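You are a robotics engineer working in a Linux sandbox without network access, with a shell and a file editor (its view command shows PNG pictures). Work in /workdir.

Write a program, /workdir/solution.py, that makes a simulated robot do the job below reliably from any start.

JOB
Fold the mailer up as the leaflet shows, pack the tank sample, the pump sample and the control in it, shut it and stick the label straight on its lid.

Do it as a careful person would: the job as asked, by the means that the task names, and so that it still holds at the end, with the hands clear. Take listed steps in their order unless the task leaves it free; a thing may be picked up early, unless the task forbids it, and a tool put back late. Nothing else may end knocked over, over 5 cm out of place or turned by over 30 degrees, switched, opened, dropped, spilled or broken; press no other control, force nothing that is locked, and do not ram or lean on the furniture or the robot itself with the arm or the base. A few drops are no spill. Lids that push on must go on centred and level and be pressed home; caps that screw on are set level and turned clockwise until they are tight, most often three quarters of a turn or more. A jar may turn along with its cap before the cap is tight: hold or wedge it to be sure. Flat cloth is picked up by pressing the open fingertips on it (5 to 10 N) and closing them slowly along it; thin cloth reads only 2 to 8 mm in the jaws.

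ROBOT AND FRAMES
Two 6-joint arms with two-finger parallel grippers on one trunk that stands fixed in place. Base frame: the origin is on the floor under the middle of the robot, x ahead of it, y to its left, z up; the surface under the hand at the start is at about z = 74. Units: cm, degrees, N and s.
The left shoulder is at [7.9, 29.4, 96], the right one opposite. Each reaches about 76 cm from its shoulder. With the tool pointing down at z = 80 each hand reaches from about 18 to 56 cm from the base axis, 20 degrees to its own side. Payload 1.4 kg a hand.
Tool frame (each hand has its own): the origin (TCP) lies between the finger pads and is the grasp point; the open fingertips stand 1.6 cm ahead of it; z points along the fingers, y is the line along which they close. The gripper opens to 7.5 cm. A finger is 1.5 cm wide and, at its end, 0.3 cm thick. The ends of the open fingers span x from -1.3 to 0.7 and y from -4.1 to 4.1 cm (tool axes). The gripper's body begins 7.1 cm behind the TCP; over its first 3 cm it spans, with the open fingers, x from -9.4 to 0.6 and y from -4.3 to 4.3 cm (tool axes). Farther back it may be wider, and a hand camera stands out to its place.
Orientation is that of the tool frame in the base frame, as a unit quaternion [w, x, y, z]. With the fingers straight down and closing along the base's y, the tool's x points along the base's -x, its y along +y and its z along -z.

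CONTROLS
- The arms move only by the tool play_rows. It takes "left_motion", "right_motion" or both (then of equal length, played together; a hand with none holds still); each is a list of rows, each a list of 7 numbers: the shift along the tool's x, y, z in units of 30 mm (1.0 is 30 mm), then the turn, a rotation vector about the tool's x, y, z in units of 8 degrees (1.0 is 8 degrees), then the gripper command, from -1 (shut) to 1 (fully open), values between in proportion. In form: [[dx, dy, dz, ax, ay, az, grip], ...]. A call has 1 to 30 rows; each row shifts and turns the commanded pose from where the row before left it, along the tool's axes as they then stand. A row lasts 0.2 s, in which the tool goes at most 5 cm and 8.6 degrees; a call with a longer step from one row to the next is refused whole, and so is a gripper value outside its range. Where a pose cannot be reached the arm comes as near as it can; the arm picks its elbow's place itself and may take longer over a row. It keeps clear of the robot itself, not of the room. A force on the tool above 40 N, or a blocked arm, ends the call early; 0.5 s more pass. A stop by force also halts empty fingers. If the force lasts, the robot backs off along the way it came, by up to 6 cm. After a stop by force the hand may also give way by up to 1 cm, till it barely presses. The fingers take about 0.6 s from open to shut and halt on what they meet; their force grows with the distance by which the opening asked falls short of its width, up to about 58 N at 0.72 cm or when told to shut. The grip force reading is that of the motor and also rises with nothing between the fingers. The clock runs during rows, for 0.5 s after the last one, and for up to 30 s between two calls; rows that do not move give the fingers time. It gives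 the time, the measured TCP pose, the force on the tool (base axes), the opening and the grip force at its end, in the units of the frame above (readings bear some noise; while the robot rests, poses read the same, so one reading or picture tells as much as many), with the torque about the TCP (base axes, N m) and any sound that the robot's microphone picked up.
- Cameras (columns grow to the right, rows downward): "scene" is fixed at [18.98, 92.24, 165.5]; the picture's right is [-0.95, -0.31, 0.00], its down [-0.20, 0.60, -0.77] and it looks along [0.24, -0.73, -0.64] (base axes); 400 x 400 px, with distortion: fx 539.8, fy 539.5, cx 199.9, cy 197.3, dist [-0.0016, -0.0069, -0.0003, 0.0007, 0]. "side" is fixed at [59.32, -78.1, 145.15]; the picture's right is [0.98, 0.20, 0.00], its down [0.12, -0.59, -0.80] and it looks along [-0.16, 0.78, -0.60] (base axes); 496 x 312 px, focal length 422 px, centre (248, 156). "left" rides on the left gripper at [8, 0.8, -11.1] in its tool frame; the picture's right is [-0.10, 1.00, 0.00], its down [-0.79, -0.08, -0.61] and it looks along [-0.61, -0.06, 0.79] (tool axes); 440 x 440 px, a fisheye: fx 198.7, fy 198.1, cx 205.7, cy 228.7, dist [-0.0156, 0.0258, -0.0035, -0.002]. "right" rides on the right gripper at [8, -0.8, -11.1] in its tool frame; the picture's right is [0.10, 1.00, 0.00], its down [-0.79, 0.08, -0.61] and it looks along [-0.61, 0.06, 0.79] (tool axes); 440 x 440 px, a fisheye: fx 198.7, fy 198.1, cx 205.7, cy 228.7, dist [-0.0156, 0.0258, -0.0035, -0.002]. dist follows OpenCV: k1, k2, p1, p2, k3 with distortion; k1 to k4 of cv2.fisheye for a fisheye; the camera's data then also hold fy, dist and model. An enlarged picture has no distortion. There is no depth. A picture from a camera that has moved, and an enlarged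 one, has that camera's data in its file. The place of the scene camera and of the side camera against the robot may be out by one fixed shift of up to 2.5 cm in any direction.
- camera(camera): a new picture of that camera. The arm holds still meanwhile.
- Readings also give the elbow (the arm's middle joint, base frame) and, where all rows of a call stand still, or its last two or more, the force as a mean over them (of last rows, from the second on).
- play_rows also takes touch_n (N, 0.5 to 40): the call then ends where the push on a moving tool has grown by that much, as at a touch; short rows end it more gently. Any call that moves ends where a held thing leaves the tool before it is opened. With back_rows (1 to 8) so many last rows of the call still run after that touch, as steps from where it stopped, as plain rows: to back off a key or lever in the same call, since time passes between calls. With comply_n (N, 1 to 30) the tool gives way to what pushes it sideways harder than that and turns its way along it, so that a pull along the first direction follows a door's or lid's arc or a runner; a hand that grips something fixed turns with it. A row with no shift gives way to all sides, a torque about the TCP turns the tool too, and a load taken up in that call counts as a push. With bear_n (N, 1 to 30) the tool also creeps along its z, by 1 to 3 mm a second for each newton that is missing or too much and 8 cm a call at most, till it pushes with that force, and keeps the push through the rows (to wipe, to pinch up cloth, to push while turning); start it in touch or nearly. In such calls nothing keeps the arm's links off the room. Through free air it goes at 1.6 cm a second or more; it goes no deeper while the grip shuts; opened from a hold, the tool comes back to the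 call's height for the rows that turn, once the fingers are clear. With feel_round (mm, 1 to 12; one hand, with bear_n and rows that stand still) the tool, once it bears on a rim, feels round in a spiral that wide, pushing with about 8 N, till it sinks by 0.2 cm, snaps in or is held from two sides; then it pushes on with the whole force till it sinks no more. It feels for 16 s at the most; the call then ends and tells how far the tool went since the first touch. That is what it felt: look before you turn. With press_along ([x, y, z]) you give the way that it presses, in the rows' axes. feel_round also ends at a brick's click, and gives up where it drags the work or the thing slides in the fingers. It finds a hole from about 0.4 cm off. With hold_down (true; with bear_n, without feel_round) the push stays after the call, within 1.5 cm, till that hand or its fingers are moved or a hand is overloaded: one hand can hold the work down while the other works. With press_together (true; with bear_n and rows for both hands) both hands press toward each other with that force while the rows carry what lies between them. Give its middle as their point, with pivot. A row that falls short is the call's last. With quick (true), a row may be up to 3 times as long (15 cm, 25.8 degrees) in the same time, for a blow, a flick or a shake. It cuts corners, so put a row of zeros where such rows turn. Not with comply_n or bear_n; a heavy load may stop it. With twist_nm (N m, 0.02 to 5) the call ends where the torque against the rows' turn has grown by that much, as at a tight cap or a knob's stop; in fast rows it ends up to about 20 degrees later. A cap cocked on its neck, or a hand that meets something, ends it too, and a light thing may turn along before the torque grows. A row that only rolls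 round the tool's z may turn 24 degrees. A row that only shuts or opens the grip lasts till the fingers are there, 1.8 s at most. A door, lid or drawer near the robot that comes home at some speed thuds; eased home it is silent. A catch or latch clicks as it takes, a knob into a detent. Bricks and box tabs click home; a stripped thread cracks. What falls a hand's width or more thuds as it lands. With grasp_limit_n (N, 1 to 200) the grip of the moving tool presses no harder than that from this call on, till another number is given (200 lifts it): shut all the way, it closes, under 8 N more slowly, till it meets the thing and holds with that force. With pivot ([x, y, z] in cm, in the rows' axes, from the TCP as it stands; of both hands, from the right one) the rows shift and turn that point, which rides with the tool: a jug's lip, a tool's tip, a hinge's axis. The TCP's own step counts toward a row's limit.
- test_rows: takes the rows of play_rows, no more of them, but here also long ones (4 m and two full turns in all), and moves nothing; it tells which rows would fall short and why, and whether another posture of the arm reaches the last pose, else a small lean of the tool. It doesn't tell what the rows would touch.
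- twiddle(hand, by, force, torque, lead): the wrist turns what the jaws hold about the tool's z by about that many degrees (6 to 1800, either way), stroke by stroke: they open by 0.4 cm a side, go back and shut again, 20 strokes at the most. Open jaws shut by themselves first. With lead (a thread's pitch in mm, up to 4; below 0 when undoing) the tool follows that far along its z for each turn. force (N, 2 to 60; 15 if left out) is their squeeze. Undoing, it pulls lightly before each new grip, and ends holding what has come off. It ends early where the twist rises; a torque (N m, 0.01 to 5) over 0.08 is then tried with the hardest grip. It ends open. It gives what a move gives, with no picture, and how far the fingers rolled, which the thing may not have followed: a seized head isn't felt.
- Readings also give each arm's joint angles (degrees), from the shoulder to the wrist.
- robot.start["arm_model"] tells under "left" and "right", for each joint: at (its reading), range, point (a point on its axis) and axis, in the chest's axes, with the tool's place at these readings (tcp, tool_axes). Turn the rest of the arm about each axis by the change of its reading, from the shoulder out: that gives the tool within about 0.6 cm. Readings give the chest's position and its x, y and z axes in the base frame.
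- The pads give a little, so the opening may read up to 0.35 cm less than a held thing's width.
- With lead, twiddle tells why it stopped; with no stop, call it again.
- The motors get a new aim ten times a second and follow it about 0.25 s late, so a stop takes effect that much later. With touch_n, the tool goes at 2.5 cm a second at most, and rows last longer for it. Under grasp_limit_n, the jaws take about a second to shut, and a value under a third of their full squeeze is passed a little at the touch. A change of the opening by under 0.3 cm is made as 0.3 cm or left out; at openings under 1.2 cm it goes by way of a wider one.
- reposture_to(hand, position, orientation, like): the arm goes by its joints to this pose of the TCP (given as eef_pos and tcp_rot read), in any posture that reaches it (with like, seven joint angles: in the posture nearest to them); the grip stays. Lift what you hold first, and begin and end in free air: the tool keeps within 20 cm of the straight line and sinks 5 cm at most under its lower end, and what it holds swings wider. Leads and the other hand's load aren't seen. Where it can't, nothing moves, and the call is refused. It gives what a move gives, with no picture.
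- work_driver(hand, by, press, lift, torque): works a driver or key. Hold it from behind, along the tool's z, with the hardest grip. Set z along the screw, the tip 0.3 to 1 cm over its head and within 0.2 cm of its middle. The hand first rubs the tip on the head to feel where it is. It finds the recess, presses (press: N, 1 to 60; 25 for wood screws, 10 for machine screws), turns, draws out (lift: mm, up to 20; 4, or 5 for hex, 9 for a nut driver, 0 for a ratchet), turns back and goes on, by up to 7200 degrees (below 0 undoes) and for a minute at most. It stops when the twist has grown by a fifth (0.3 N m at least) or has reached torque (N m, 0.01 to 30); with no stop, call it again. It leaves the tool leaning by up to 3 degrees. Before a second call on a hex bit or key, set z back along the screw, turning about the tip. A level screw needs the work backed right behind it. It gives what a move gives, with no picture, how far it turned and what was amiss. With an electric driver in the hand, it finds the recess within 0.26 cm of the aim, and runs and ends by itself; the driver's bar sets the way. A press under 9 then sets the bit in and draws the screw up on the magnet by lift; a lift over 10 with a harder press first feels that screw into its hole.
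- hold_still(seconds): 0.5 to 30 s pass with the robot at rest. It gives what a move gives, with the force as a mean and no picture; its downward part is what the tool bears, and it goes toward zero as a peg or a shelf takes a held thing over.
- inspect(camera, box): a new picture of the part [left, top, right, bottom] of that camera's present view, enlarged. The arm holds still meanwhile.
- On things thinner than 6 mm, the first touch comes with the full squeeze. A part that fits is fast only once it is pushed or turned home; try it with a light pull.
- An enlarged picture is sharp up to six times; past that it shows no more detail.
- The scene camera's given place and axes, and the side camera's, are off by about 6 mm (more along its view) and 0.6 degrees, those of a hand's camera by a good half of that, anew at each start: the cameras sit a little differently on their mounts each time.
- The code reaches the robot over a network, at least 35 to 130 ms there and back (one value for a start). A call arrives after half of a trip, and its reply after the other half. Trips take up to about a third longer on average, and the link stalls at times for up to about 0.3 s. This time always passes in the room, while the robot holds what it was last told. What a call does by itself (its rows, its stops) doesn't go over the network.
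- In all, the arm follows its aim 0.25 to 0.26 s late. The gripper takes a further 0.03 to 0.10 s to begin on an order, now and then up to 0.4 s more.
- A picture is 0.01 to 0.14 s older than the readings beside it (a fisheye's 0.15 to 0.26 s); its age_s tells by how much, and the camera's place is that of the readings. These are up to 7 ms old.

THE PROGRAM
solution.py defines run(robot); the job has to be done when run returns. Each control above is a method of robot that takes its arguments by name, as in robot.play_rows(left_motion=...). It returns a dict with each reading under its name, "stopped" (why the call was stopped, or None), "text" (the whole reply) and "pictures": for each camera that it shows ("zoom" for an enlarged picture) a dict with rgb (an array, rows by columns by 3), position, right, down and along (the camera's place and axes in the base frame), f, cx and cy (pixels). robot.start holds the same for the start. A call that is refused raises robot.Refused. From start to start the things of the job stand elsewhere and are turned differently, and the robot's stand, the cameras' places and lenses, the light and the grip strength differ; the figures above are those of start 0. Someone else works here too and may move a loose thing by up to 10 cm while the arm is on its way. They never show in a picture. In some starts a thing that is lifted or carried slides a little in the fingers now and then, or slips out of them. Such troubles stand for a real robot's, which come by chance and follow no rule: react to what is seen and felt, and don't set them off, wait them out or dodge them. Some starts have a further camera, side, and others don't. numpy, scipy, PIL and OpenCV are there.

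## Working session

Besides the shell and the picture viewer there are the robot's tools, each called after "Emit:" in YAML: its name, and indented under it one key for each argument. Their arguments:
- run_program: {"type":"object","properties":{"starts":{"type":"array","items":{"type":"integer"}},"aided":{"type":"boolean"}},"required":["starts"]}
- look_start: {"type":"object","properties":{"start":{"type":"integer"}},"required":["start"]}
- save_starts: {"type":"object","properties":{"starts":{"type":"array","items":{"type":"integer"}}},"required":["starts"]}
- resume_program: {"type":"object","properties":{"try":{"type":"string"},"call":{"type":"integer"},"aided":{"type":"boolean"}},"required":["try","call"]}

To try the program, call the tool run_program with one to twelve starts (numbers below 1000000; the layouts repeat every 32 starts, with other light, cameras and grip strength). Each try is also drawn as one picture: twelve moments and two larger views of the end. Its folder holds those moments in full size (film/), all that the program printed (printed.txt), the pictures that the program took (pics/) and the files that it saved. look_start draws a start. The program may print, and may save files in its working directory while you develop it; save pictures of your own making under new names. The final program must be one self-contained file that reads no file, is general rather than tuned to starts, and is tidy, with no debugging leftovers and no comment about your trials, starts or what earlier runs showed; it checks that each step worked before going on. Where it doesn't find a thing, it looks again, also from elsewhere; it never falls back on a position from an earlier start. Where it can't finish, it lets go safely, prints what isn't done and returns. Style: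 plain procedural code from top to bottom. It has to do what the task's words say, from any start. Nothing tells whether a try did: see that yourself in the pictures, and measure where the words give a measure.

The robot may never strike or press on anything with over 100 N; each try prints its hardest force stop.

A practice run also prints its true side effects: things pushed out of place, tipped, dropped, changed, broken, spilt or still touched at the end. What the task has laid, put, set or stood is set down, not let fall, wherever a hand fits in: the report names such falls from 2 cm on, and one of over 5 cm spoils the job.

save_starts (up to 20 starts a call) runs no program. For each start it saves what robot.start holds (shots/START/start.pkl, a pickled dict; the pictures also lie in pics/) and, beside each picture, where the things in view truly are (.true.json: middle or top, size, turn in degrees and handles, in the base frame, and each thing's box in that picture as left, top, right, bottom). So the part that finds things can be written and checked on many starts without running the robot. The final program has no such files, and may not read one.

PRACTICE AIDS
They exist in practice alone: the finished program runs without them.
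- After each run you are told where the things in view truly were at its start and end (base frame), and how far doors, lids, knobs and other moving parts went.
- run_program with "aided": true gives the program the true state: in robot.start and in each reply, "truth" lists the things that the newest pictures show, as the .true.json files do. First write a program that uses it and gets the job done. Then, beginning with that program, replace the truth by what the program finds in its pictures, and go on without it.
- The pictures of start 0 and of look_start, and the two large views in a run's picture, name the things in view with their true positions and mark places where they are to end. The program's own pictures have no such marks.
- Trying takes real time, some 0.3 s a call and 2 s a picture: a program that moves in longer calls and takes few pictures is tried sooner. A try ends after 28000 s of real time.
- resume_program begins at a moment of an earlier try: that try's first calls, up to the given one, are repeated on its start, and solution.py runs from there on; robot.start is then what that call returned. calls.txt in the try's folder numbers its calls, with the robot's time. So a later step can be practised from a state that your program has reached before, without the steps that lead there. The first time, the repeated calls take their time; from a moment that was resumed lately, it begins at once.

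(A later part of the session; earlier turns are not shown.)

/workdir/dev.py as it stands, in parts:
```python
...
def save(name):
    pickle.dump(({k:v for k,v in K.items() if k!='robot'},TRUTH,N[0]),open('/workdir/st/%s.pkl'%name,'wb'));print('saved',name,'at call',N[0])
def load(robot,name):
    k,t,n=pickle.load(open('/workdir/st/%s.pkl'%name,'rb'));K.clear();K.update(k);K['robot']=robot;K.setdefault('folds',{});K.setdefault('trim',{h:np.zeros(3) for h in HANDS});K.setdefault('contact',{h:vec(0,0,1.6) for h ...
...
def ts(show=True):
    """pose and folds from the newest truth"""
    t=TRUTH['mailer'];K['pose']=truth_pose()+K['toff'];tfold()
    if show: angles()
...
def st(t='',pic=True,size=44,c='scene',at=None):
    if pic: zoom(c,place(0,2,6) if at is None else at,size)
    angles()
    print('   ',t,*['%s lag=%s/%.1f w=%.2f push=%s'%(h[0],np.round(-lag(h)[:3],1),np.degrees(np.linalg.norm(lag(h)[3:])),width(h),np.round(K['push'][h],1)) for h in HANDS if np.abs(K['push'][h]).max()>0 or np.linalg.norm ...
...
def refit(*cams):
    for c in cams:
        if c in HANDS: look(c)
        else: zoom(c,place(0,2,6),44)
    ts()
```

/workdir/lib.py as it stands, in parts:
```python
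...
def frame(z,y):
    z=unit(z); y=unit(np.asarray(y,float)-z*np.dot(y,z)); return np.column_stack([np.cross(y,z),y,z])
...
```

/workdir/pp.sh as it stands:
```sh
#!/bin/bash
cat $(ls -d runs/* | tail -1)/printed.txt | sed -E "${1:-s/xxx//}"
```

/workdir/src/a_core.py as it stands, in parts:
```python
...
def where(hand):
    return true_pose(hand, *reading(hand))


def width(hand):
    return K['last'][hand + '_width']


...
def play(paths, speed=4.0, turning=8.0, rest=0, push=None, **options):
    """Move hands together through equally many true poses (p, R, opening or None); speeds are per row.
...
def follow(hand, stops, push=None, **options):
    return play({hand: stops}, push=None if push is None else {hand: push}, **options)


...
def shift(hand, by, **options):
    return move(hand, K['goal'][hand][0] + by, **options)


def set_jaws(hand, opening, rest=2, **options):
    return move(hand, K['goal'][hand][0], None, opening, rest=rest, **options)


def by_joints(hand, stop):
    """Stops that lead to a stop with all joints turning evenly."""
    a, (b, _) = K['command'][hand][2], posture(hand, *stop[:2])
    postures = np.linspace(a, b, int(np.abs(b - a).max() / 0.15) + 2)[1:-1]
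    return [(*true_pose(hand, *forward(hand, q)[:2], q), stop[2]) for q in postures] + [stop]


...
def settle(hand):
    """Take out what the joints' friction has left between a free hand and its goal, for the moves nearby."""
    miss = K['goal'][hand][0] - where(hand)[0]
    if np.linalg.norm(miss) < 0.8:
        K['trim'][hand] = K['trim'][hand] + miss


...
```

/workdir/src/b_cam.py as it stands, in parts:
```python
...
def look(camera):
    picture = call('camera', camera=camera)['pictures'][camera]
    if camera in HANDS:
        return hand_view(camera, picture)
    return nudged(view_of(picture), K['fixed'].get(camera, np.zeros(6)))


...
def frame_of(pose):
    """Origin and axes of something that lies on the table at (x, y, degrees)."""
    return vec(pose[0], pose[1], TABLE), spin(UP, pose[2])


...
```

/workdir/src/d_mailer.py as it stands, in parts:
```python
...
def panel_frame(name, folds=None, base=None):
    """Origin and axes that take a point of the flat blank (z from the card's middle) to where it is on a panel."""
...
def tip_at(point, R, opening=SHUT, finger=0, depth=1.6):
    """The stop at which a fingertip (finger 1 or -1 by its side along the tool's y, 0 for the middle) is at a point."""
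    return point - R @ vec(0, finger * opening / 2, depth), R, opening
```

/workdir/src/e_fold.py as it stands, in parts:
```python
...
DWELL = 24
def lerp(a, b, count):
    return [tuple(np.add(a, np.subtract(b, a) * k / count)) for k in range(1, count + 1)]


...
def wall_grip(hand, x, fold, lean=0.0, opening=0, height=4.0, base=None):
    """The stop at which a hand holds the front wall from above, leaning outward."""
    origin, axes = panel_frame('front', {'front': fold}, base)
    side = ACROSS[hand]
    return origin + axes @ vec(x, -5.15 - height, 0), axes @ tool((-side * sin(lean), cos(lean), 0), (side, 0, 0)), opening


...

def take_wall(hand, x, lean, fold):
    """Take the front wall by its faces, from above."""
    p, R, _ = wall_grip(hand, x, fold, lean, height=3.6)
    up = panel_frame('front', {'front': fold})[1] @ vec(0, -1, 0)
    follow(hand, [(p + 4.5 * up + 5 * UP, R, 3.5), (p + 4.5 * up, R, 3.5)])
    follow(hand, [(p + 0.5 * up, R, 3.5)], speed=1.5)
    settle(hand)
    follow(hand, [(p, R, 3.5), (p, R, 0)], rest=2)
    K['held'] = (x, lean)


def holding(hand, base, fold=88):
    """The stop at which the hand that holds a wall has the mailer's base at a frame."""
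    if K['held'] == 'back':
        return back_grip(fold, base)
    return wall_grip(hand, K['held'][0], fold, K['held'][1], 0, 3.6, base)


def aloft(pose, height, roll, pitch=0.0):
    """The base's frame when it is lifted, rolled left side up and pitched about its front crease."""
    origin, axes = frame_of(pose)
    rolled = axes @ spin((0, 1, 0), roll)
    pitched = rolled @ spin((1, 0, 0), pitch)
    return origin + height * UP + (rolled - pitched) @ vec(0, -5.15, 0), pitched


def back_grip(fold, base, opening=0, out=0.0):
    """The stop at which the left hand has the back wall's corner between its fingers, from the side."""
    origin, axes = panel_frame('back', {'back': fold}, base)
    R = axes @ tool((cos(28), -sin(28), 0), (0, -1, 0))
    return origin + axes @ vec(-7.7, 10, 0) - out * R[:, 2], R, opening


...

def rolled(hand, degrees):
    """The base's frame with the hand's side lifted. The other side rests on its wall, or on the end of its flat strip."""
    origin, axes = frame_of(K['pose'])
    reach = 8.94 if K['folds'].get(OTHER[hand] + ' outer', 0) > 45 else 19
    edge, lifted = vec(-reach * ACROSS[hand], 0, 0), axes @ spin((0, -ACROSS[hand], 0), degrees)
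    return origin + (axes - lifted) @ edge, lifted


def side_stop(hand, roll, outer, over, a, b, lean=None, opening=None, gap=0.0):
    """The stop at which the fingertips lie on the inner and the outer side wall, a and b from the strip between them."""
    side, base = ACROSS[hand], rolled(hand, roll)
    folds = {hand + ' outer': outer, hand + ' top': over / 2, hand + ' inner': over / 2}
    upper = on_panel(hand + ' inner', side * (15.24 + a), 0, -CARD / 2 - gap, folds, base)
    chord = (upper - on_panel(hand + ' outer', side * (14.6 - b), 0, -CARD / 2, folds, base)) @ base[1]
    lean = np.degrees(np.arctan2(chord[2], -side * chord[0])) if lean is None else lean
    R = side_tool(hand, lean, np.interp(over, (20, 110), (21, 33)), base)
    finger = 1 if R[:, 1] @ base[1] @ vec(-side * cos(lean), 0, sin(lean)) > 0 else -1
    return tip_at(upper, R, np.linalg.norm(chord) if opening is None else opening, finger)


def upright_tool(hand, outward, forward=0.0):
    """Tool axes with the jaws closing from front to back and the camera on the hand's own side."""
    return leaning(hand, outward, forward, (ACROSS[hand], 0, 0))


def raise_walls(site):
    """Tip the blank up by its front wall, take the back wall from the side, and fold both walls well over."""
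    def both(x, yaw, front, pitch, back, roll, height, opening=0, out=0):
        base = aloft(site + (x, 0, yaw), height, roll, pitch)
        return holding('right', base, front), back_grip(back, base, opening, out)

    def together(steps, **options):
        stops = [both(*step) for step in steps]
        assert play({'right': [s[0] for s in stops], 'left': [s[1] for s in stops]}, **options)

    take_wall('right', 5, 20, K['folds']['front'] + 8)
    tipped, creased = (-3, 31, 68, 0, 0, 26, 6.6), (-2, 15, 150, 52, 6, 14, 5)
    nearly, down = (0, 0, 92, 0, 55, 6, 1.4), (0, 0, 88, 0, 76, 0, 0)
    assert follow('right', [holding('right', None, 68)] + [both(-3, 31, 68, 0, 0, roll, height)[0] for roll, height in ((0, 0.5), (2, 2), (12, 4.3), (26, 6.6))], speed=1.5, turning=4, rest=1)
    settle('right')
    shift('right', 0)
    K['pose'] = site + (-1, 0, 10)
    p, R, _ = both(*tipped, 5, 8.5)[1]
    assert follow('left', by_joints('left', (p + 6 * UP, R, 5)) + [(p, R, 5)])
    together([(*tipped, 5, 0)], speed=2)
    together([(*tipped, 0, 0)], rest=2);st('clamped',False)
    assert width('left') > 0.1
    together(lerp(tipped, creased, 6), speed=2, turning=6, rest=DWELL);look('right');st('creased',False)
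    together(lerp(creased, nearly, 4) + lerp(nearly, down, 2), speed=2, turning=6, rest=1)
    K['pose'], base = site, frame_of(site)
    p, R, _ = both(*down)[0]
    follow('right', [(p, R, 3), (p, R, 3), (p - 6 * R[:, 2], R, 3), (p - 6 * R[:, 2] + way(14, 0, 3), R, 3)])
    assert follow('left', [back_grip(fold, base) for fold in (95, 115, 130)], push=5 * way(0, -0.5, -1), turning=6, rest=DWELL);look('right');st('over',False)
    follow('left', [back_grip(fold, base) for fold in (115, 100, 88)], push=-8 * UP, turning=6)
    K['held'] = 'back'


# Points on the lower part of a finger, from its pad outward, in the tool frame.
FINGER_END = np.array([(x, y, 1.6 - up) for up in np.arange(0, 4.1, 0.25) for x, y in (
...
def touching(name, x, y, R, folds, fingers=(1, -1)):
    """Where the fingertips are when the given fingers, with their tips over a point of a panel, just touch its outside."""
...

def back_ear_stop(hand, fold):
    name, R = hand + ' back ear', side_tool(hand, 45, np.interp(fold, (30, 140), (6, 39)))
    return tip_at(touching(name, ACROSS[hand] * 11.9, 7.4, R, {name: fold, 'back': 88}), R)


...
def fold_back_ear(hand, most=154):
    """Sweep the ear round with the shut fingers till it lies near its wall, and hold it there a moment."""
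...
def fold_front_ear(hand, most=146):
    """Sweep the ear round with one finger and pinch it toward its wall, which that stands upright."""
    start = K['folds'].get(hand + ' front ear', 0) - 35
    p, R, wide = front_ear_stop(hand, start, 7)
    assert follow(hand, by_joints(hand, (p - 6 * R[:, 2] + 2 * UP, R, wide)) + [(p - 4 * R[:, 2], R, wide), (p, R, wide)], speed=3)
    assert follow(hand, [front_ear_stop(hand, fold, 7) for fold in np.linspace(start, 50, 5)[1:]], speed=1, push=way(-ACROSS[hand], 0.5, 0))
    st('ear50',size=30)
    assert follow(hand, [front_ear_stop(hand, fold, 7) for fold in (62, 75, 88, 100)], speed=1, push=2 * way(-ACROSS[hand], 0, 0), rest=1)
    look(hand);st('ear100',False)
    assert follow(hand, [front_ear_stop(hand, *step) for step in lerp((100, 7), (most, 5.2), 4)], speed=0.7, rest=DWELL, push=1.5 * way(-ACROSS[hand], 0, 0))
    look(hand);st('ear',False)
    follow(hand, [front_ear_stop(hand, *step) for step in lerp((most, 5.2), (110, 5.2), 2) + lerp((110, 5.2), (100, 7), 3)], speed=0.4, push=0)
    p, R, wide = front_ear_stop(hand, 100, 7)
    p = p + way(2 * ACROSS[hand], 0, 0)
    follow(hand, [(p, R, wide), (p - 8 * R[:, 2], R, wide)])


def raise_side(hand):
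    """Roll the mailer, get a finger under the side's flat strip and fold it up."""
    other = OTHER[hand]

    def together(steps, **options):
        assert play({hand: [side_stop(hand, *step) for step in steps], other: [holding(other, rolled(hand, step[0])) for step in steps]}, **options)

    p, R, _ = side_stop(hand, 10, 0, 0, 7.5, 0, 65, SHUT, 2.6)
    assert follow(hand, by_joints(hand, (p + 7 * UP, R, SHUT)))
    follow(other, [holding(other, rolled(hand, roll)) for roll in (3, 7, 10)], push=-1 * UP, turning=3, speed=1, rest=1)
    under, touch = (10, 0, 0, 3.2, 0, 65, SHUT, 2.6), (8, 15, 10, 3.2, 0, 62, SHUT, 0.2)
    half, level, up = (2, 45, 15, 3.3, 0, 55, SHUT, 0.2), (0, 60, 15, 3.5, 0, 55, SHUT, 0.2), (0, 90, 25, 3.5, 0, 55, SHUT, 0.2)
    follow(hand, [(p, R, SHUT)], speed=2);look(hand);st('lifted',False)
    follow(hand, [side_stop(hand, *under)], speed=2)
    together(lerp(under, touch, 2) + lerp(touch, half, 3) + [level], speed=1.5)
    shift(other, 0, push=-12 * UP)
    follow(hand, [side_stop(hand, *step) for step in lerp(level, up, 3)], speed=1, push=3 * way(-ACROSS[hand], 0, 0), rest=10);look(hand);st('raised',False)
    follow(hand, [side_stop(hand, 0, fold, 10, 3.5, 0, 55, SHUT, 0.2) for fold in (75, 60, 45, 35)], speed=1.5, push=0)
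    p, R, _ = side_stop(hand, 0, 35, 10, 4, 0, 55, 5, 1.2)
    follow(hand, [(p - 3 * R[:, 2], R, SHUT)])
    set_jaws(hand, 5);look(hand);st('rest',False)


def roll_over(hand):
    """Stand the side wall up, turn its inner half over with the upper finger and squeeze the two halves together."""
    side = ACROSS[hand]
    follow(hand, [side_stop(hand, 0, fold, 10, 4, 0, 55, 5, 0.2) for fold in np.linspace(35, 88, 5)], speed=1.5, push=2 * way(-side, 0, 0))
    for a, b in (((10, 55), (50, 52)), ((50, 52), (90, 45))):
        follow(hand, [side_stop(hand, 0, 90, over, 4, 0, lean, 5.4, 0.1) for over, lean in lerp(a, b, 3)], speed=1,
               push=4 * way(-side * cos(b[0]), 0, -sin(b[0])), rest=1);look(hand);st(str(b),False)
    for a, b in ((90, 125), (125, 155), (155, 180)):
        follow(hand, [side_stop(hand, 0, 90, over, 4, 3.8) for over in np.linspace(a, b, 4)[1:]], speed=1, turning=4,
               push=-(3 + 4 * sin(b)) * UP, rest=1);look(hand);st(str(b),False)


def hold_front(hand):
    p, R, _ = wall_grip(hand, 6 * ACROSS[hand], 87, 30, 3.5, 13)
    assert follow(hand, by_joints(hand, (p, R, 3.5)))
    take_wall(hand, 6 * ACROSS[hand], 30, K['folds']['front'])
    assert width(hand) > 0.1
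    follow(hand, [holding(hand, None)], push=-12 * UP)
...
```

```bash
cd /workdir; ./pp.sh | head -17
```

```text
   T#90 [42.8, -4.4, 74.1] -88.0 0 Rfrontear=36 Rwalltop=1 Rinner=1 ~front=81 Rbackear=84 back=89 ~Lfrontear=-1 Lbackear=-2 ~Rlidwing=-1
    ear50 l lag=[0.2 -0.6 0.6]/2.1 w=0.23 push=[0 0 -8 0 0 0] r lag=[-0.8 -0.2 -0.3]/1.8 w=0.00 push=[0.5 1 0 0 0 0]
   T#92 [42.6, -4.3, 74.2] -89.0 0 Rfrontear=101 Rwalltop=1 ~Rinner=1 front=79 Rbackear=84 back=89 ~Lfrontear=-1 Lbackear=-1 ~Rlidwing=-1
    ear100 l lag=[0.2 -0.6 0.6]/2.0 w=0.23 push=[0 0 -8 0 0 0] r lag=[0.1 0.4 0.1]/1.0 w=4.69 push=[-0.1 2 0 0 0 0]
   T#94 [42.6, -4.2, 74.2] -89.0 0 Rfrontear=145 Rwalltop=1 ~Rinner=1 front=89 Rbackear=84 back=89 ~Lfrontear=-1 ~Rlidwing=-1
    ear l lag=[0.2 -0.6 0.6]/2.0 w=0.23 push=[0 0 -8 0 0 0] r lag=[-0.6 -0.3 -0.2]/1.5 w=2.24 push=[0 1.5 0 0 0 0]
   T#97 [42.7, -4.3, 74.2] -89.0 0 Rfrontear=84 Rwalltop=1 Rinner=1 ~front=81 ~Rbackear=84 back=89 ~Lfrontear=-1 Lbackear=-2 ~Rlidwing=-1 Llidwing=-1
   T#97 [42.7, -4.3, 74.2] -89.0 0 Rfrontear=84 Rwalltop=1 Rinner=1 ~front=81 ~Rbackear=84 back=89 ~Lfrontear=-1 Lbackear=-2 ~Rlidwing=-1 Llidwing=-1
    ears l lag=[0.2 -0.6 0.6]/2.1 w=0.23 push=[0 0 -8 0 0 0] r lag=[-0.5 0.2 -0.4]/0.7 w=4.65 push=[0 0 0 0 0 0]
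saved earsR2 at call 97
   T#101 [42.4, -5.6, 75.7] -87.0 7 ~Rfrontear=84 Rwalltop=1 Rinner=1 ~front=81 ~Rbackear=84 back=85 Louter=3 Lbackear=-1 Lwalltop=2 Linner=2 ~Rlidwing=-1
    lifted l lag=[-0.3 0.1 -0.5]/1.9 w=0.23 push=[0 0 -1 0 0 0] r lag=[0.2 0.3 0.9]/1.2 w=0.00 push=[0 0 0 0 0 0]
   ! 102 stopped in row 3 (right hand): the force on the tool passed its limit at 40 N (the readings are from after the stop); the commanded pose is now the measured one
   T#106 [42.9, -6.0, 74.2] -89.0 0 Rfrontear=84 ~Rwalltop=1 ~Rinner=1 front=81 Rbackear=84 back=86 Lbackear=1 Lwalltop=1 ~Linner=2 lid=1 Rlidwing=-1 Llidwing=1
    raised l lag=[0.3 -0.1 0.5]/2.0 w=0.23 push=[0 0 -12 0 0 0] r lag=[-0.2 0.6 -0.5]/1.2 w=0.00 push=[0 3 0 0 0 0]
   T#110 [42.9, -6.0, 74.2] -89.0 0 ~Rfrontear=84 Rwalltop=1 Rinner=1 ~front=81 ~Rbackear=84 back=86 Lbackear=1 Lwalltop=1 ~Linner=2 lid=1 ~Rlidwing=-1 Llidwing=1
    rest l lag=[0.3 -0.1 0.4]/1.9 w=0.23 push=[0 0 -12 0 0 0] r lag=[-0.1 1.2 2]/4.7 w=4.88 push=[0 0 0 0 0 0]
```

```bash
cd /workdir; python3 - <<'E'
s=open('src/e_fold.py').read()
a=s.index("def take_wall");b=s.index("def aloft")
s=s[:a]+'''def take_wall(hand, x, lean, fold):
    """Take the front wall by its faces, from above."""
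    p, R, _ = wall_grip(hand, x, fold, lean, height=3.6)
    up = panel_frame('front', {'front': fold})[1] @ vec(0, -1, 0)
    follow(hand, [(p + 4.5 * up + 5 * UP, R, 3.5), (p + 4.5 * up, R, 3.5)])
    follow(hand, [(p + 0.5 * up, R, 3.5)], speed=1.5)
    settle(hand)
    follow(hand, [(p, R, 3.5), (p, R, 0)], rest=2)


def note_grip(hand):
    """Keep where the holding hand is in the mailer's frame. Under a push the arm gives a little more than it reads."""
    (origin, axes), (p, R) = frame_of(K['pose']), where(hand)
    K['grip'] = axes.T @ (p - 0.06 * K['push'][hand][:3] - origin), axes.T @ R


def carrying(base):
    """The stop at which the holding hand has the mailer's base at a frame."""
    origin, axes = base
    return origin + axes @ K['grip'][0], axes @ K['grip'][1], 0


'''+s[b:]
a=s.index("def rolled");b=s.index("def side_stop")
s=s[:a]+'''def lifted(hand, part):
    """The base's frame when it is so far on the way up, with the hand's side higher."""
    return aloft(K['pose'], 8 * part, -10 * part * ACROSS[hand])


'''+s[b:]
s=s.replace("def side_stop(hand, roll, outer,","def side_stop(hand, lift, outer,").replace("side, base = ACROSS[hand], rolled(hand, roll)","side, base = ACROSS[hand], lifted(hand, lift)")
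a=s.index("def raise_walls");b=s.index("# Points on the lower part")
s=s[:a]+'''def raise_walls(site):
    """Tip the blank up by its front wall, take the back wall from the side and fold it well over. That hand keeps its hold."""
    def both(x, yaw, front, back, roll, height, opening=0, out=0):
        base = aloft(site + (x, 0, yaw), height, roll)
        return wall_grip('right', 5, front, 20, 0, 3.6, base), back_grip(back, base, opening, out)

    def together(steps, **options):
        stops = [both(*step) for step in steps]
        assert play({'right': [s[0] for s in stops], 'left': [s[1] for s in stops]}, **options)

    take_wall('right', 5, 20, K['folds']['front'] + 8)
    tipped, nearly, down = (-3, 31, 68, 0, 26, 6.6), (-1, 10, 75, 50, 10, 2.6), (0, 0, 75, 80, 0, 0)
    assert follow('right', [wall_grip('right', 5, 68, 20, 0, 3.6)] + [both(-3, 31, 68, 0, roll, height)[0] for roll, height in ((0, 0.5), (2, 2), (12, 4.3), (26, 6.6))], speed=1.5, turning=4, rest=1)
    settle('right')
    shift('right', 0)
    p, R, _ = both(*tipped, 5, 8.5)[1]
    assert follow('left', by_joints('left', (p + 6 * UP, R, 5)) + [(p, R, 5)])
    together([(*tipped, 5, 0)], speed=2)
    together([(*tipped, 0, 0)], rest=2)
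    assert width('left') > 0.1
    together(lerp(tipped, nearly, 4) + lerp(nearly, down, 3), speed=2, turning=6, rest=1)
    K['pose'], base = site, frame_of(site)
    p, R, _ = both(*down)[0]
    follow('right', [(p, R, 3), (p, R, 3), (p - 6 * R[:, 2], R, 3), (p - 6 * R[:, 2] + way(14, 0, 3), R, 3)])
    assert follow('left', [back_grip(fold, base) for fold in (95, 115, 130)], push=5 * way(0, -0.5, -1), turning=6, rest=DWELL)
    follow('left', [back_grip(fold, base) for fold in (115, 100, 88)], push=-8 * UP, turning=6)


'''+s[b:]
a=s.index("def back_ear_stop")
s=s[:a]+'''def crease_front_wall(hand, most=160):
    """Press the front wall down onto the base with the shut fingers, so that it will stand upright by itself."""
    def stop(fold):
        R = upright_tool(hand, 15, np.interp(fold, (90, 150), (24, 12)))
        return tip_at(touching('front', 3 * ACROSS[hand], -9.4, R, {'front': fold}), R)

    start = K['folds']['front'] - 15
    p, R, _ = stop(start)
    assert follow(hand, by_joints(hand, (p - 5 * R[:, 2], R, SHUT)) + [(p, R, SHUT)], speed=3)
    assert follow(hand, [stop(fold) for fold in np.linspace(start, 120, 6)[1:]], speed=1.2, push=way(0, 2, -1))
    assert follow(hand, [stop(fold) for fold in np.linspace(120, most, 4)[1:]], speed=1, push=way(0, 3, -9), rest=DWELL);look(hand);st('pressed',False)
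    follow(hand, [stop(fold) for fold in (140, 120, 100, 90, 80, 70)], speed=1, push=0)
    shift(hand, -5 * K['goal'][hand][1][:, 2])


'''+s[a:]
a=s.index("def raise_side")
s=s[:a]+'''def raise_side(hand):
    """Lift the mailer, get the upper finger under the side's flat strip and set the mailer down, so that the strip folds up."""
    other = OTHER[hand]
    under, touch = (1, 0, 0, 3.6, 0, 60, 5, 3.0), (0.7, 10, 6, 3.8, 0, 58, 5, 0.2)
    half, level = (0.3, 42, 12, 4, 0, 55, 5, 0.2), (0, 65, 12, 4, 0, 53, 5, 0.2)
    p, R, _ = side_stop(hand, 1, 0, 0, 8, 0, 60, 5, 3.0)
    assert follow(hand, by_joints(hand, (p + 5 * UP, R, 5)))
    follow(other, [carrying(aloft(K['pose'], 1.5, 0)), carrying(lifted(hand, 1))], push=0, turning=3, speed=1.5, rest=1)
    follow(hand, [(p, R, 5)], speed=2);look(hand);st('lifted',False)
    follow(hand, [side_stop(hand, *under)], speed=2)
    steps = lerp(under, touch, 2) + lerp(touch, half, 3) + lerp(half, level, 2)
    assert play({hand: [side_stop(hand, *step) for step in steps], other: [carrying(lifted(hand, step[0])) for step in steps]}, speed=1.2)
    shift(other, 0, push=-10 * UP);look(hand);st('level',False)


def roll_over(hand):
    """Stand the side wall up, turn its inner half over with the upper finger and squeeze the two halves together."""
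    side = ACROSS[hand]
    follow(hand, [side_stop(hand, 0, fold, 10, 4, 0, 54, 5, 0.2) for fold in (77, 88)], speed=1.2, push=2 * way(-side, 0, 0))
    for a, b in (((10, 55), (50, 52)), ((50, 52), (90, 45))):
        follow(hand, [side_stop(hand, 0, 90, over, 4, 0, lean, 5.4, 0.1) for over, lean in lerp(a, b, 3)], speed=1,
               push=4 * way(-side * cos(b[0]), 0, -sin(b[0])), rest=1);look(hand);st(str(b),False)
    for a, b in ((90, 125), (125, 155), (155, 180)):
        follow(hand, [side_stop(hand, 0, 90, over, 4, 3.8) for over in np.linspace(a, b, 4)[1:]], speed=1, turning=4,
               push=-(3 + 4 * sin(b)) * UP, rest=1);look(hand);st(str(b),False)


def let_go(hand):
    shift(hand, 0, push=0)
    set_jaws(hand, 3)
    shift(hand, -8 * K['goal'][hand][1][:, 2])
    shift(hand, way(ACROSS[hand] * 8, 0, 2))


def slide(hand, pose):
    """Slide the mailer to a pose by the wall that is held."""
    follow(hand, [carrying(aloft(K['pose'], 0.3, 0))], push=0)
    assert follow(hand, [carrying(aloft(pose, 0.3, 0))], speed=2, turning=5)
    follow(hand, [carrying(frame_of(pose))], push=-10 * UP, rest=1)
    K['pose'] = pose
'''
s=s.replace("    st('ear50',size=30)\n","").replace("    look(hand);st('ear100',False)\n","")
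open('src/e_fold.py','w').write(s)
E
cat > solution.py <<'E'
import sys; sys.path.insert(0,'/workdir')
from dev import *
def run(robot):
    load(robot,'pried');refit('right')
    raise_walls(vec(41.5,0,-90))
    refit('right','scene');note_grip('left');st('held',False)
    slide('left',vec(41.5,1,-90));refit('right');note_grip('left')
    save('forked')
    crease_front_wall('right');refit('right')
    fold_back_ear('right');refit('right')
    fold_front_ear('right');refit('right','scene');note_grip('left')
    save('earsR2')
    assert K['folds']['right back ear']>70 and K['folds']['right front ear']>70
    raise_side('right');ts()
    save('raisedR2')
    assert K['folds']['right outer']>40
    roll_over('right')
    save('rolledR2')
    set_jaws('right',0.5,push=-8*UP);look('right');st('squeezed',False)
    set_jaws('right',2.5,push=0);look('right');st('open',False)
E
```

```text
(no output)
```

Emit:
resume_program:
  try: "030_start29"
  call: 58
  aided: true

```text
start 29: the program crashed; ended at 182 s after 44 calls; force stops 0; side effects: lab box back is still touched; lab box left dust is still touched; lab box left back ear is still touched; picture: runs/083_start29/film.png
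truly, at the start (base frame, cm): mailer middle [39.6, -6.9, 74.1], turned -90.0 degrees; tank sample middle [58.1, 24.5, 75.7], turned -67.0 degrees; mailer inside top [40.0, -6.9, 74.3], turned -90.0 degrees; pump sample middle [47.1, 17.0, 75.7], turned -46.0 degrees; control middle [58.3, 9.7, 75.7], turned 124.0 degrees; label middle [48.1, -35.8, 81.5], turned -74.0 degrees; mailer right outer wall middle [39.6, -18.6, 74.1], turned to -0.0 degrees (shut 90.0, open 0.0); mailer right front ear middle [31.7, -17.6, 74.1], turned to -0.0 degrees (shut 90.0, open 0.0); mailer right wall top middle [39.6, -21.9, 74.1], turned to -0.0 degrees (shut 90.0, open 0.0); red lead middle [38.4, 56.0, 74.2]; mailer right inner wall middle [39.6, -25.0, 74.1], turned to -0.0 degrees (shut 90.0, open 0.0); white lead middle [38.4, 44.0, 74.2]; mailer front wall middle [31.6, -6.9, 74.1], turned to 0.0 degrees (shut 90.0, open 0.0); mailer right back ear middle [47.5, -17.6, 74.1], turned to 0.0 degrees (shut 90.0, open 0.0); mailer back wall middle [47.7, -6.9, 74.1], turned to -0.0 degrees (shut 90.0, open 0.0); red plug middle [50.4, 53.8, 74.6], turned -90.0 degrees
truly, at the end (base frame, cm): mailer middle [43.3, 1.4, 74.2], turned -87.0 degrees; tank sample middle [58.1, 24.5, 75.7], turned -67.0 degrees; mailer inside top [43.7, 1.4, 74.3], turned -87.0 degrees; pump sample middle [43.0, 25.0, 75.7], turned -42.0 degrees; control middle [54.8, 19.6, 75.7], turned 60.0 degrees; label middle [48.1, -35.8, 81.5], turned -74.0 degrees; mailer left back ear middle [48.0, 12.4, 76.9], turned to -2.6 degrees (shut 90.0, open 0.0); mailer left lid wing middle [48.0, 11.5, 85.0], turned to -1.2 degrees (shut 90.0, open 0.0); mailer right front ear middle [37.3, -9.7, 76.5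], turned to 0.3 degrees (shut 90.0, open 0.0); mailer left outer wall middle [42.6, 13.1, 74.2], turned to 0.6 degrees (shut 90.0, open 0.0); mailer left wall top middle [42.5, 16.4, 74.2], turned to 0.1 degrees (shut 90.0, open 0.0); mailer back wall middle [48.5, 1.7, 77.1], turned to 89.5 degrees (shut 90.0, open 0.0); mailer lid middle [48.5, 1.7, 85.0], turned to 0.1 degrees (shut 90.0, open 0.0); mailer right wall top middle [44.1, -13.6, 74.2], turned to 0.9 degrees (shut 90.0, open 0.0); mailer right inner wall middle [44.3, -16.7, 74.3], turned to 1.0 degrees (shut 90.0, open 0.0); mailer left inner wall middle [42.3, 19.5, 74.2], turned to -0.1 degrees (shut 90.0, open 0.0)
truly, parts that move: mailer right outer wall turns from 90 (shut) to 0 (open) degrees: -0 at the start, -0 to 2.6 on the way, 0.1 at the end; mailer right front ear turns from 90 (shut) to 0 (open) degrees: -0 at the start, -1.3 to 11 on the way, 0.3 at the end; mailer right wall top turns from 90 (shut) to 0 (open) degrees: -0 at the start, -0.1 to 11.4 on the way, 0.9 at the end; mailer right inner wall turns from 90 (shut) to 0 (open) degrees: -0 at the start, -0 to 9.1 on the way, 1 at the end; mailer front wall turns from 90 (shut) to 0 (open) degrees: 0 at the start, 0 to 100.8 on the way, 98.3 at the end; mailer right back ear turns from 90 (shut) to 0 (open) degrees: 0 at the start, -0.5 to 69.6 on the way, 38.5 at the end; mailer back wall turns from 90 (shut) to 0 (open) degrees: -0 at the start, -0.7 to 129.9 on the way, 89.5 at the end; mailer left front ear turns from 90 (shut) to 0 (open) degrees: 0 at the start, 0 to 0.7 on the way, 0.6 at the end
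   T#59 [42.6, -6.8, 74.2] -90.0 0 front=51
   T#74 [42.5, -2.3, 74.2] -91.0 0 Rfrontear=-1 Rwalltop=1 Rinner=1 ~front=50 back=90 ~Rlidwing=1
   T#74 [42.5, -2.3, 74.2] -91.0 0 Rfrontear=-1 Rwalltop=1 Rinner=1 ~front=50 back=90 ~Rlidwing=1
    held l lag=[0.3 -0.7 0.6]/2.7 w=0.23 push=[0 0 -8 0 0 0] r lag=[0.1 0.1 0]/0.1 w=3.00 push=[0 0 0 0 0 0]
   T#78 [42.1, 1.2, 74.2] -89.0 0 Rfrontear=-1 Rwalltop=1 Rinner=1 ~front=50 back=88 ~Rlidwing=1
saved forked at call 78
   T#82 [43.2, 1.1, 74.1] -87.0 0 Rfrontear=-1 ~Rwalltop=1 ~Rinner=1 front=101 back=90 Lbackear=-3 ~Rlidwing=1 Llidwing=-2
    pressed l lag=[0.3 0 -0.5]/0.5 w=0.23 push=[0 0 -10 0 0 0] r lag=[-2.6 -1.7 -1.7]/6.7 w=0.00 push=[3 0 -9 0 0 0]
   T#85 [43.1, 1.1, 74.2] -88.0 0 Rfrontear=-1 ~Rwalltop=1 ~Rinner=1 front=57 back=90 Louter=1 Lbackear=-2 ~Rlidwing=1 Llidwing=-1
   T#90 [42.7, 1.5, 74.2] -89.0 0 ~Rfrontear=-1 Rwalltop=1 Rinner=1 ~front=57 Rbackear=70 back=89
    ear l lag=[0.2 0.2 -0.5]/0.7 w=0.23 push=[0 0 -10 0 0 0] r lag=[2 -2.3 0.2]/6.4 w=0.00 push=[2.2 1.2 0 0 0 0]
   T#93 [42.2, 1.8, 74.2] -92.0 0 ~Rfrontear=-1 Rwalltop=1 Rinner=1 ~front=57 Rbackear=38 back=88 Lbackear=4 Rlidwing=-1 Llidwing=2
   T#98 [43.5, 1.3, 74.2] -85.0 0 Rfrontear=1 ~Rinner=1 front=98 ~Rbackear=38 back=90 Lbackear=-5 ~Rlidwing=-1 Llidwing=-2
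    ear l lag=[0.3 0.3 -0.5]/0.7 w=0.23 push=[0 0 -10 0 0 0] r lag=[-1 -0.3 -0.2]/2.2 w=2.18 push=[0.1 1.5 0 0 0 0]
   T#102 [43.3, 1.4, 74.2] -87.0 0 Rinner=1 ~front=98 ~Rbackear=38 back=90 Lbackear=-3 ~Rlidwing=-1 Llidwing=-1
saved earsR2 at call 102
Traceback (most recent call last):
  File "solution.py", line 13, in run
    assert K['folds']['right back ear']>70 and K['folds']['right front ear']>70
           ^^^^^^^^^^^^^^^^^^^^^^^^^^^^^^^^^^^^^^^^^^^^^^^^^^^^^^^^^^^^^^^^^^^^
AssertionError
```

```bash
cd /workdir; ./pp.sh | head -24
```

```text
   T#59 [42.6, -6.8, 74.2] -90.0 0 front=51
   T#74 [42.5, -2.3, 74.2] -91.0 0 Rfrontear=-1 Rwalltop=1 Rinner=1 ~front=50 back=90 ~Rlidwing=1
   T#74 [42.5, -2.3, 74.2] -91.0 0 Rfrontear=-1 Rwalltop=1 Rinner=1 ~front=50 back=90 ~Rlidwing=1
    held l lag=[0.3 -0.7 0.6]/2.7 w=0.23 push=[0 0 -8 0 0 0] r lag=[0.1 0.1 0]/0.1 w=3.00 push=[0 0 0 0 0 0]
   T#78 [42.1, 1.2, 74.2] -89.0 0 Rfrontear=-1 Rwalltop=1 Rinner=1 ~front=50 back=88 ~Rlidwing=1
saved forked at call 78
   T#82 [43.2, 1.1, 74.1] -87.0 0 Rfrontear=-1 ~Rwalltop=1 ~Rinner=1 front=101 back=90 Lbackear=-3 ~Rlidwing=1 Llidwing=-2
    pressed l lag=[0.3 0 -0.5]/0.5 w=0.23 push=[0 0 -10 0 0 0] r lag=[-2.6 -1.7 -1.7]/6.7 w=0.00 push=[3 0 -9 0 0 0]
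   T#85 [43.1, 1.1, 74.2] -88.0 0 Rfrontear=-1 ~Rwalltop=1 ~Rinner=1 front=57 back=90 Louter=1 Lbackear=-2 ~Rlidwing=1 Llidwing=-1
   T#90 [42.7, 1.5, 74.2] -89.0 0 ~Rfrontear=-1 Rwalltop=1 Rinner=1 ~front=57 Rbackear=70 back=89
    ear l lag=[0.2 0.2 -0.5]/0.7 w=0.23 push=[0 0 -10 0 0 0] r lag=[2 -2.3 0.2]/6.4 w=0.00 push=[2.2 1.2 0 0 0 0]
   T#93 [42.2, 1.8, 74.2] -92.0 0 ~Rfrontear=-1 Rwalltop=1 Rinner=1 ~front=57 Rbackear=38 back=88 Lbackear=4 Rlidwing=-1 Llidwing=2
   T#98 [43.5, 1.3, 74.2] -85.0 0 Rfrontear=1 ~Rinner=1 front=98 ~Rbackear=38 back=90 Lbackear=-5 ~Rlidwing=-1 Llidwing=-2
    ear l lag=[0.3 0.3 -0.5]/0.7 w=0.23 push=[0 0 -10 0 0 0] r lag=[-1 -0.3 -0.2]/2.2 w=2.18 push=[0.1 1.5 0 0 0 0]
   T#102 [43.3, 1.4, 74.2] -87.0 0 Rinner=1 ~front=98 ~Rbackear=38 back=90 Lbackear=-3 ~Rlidwing=-1 Llidwing=-1
saved earsR2 at call 102
Traceback (most recent call last):
  File "solution.py", line 13, in run
    assert K['folds']['right back ear']>70 and K['folds']['right front ear']>70
           ^^^^^^^^^^^^^^^^^^^^^^^^^^^^^^^^^^^^^^^^^^^^^^^^^^^^^^^^^^^^^^^^^^^^
```

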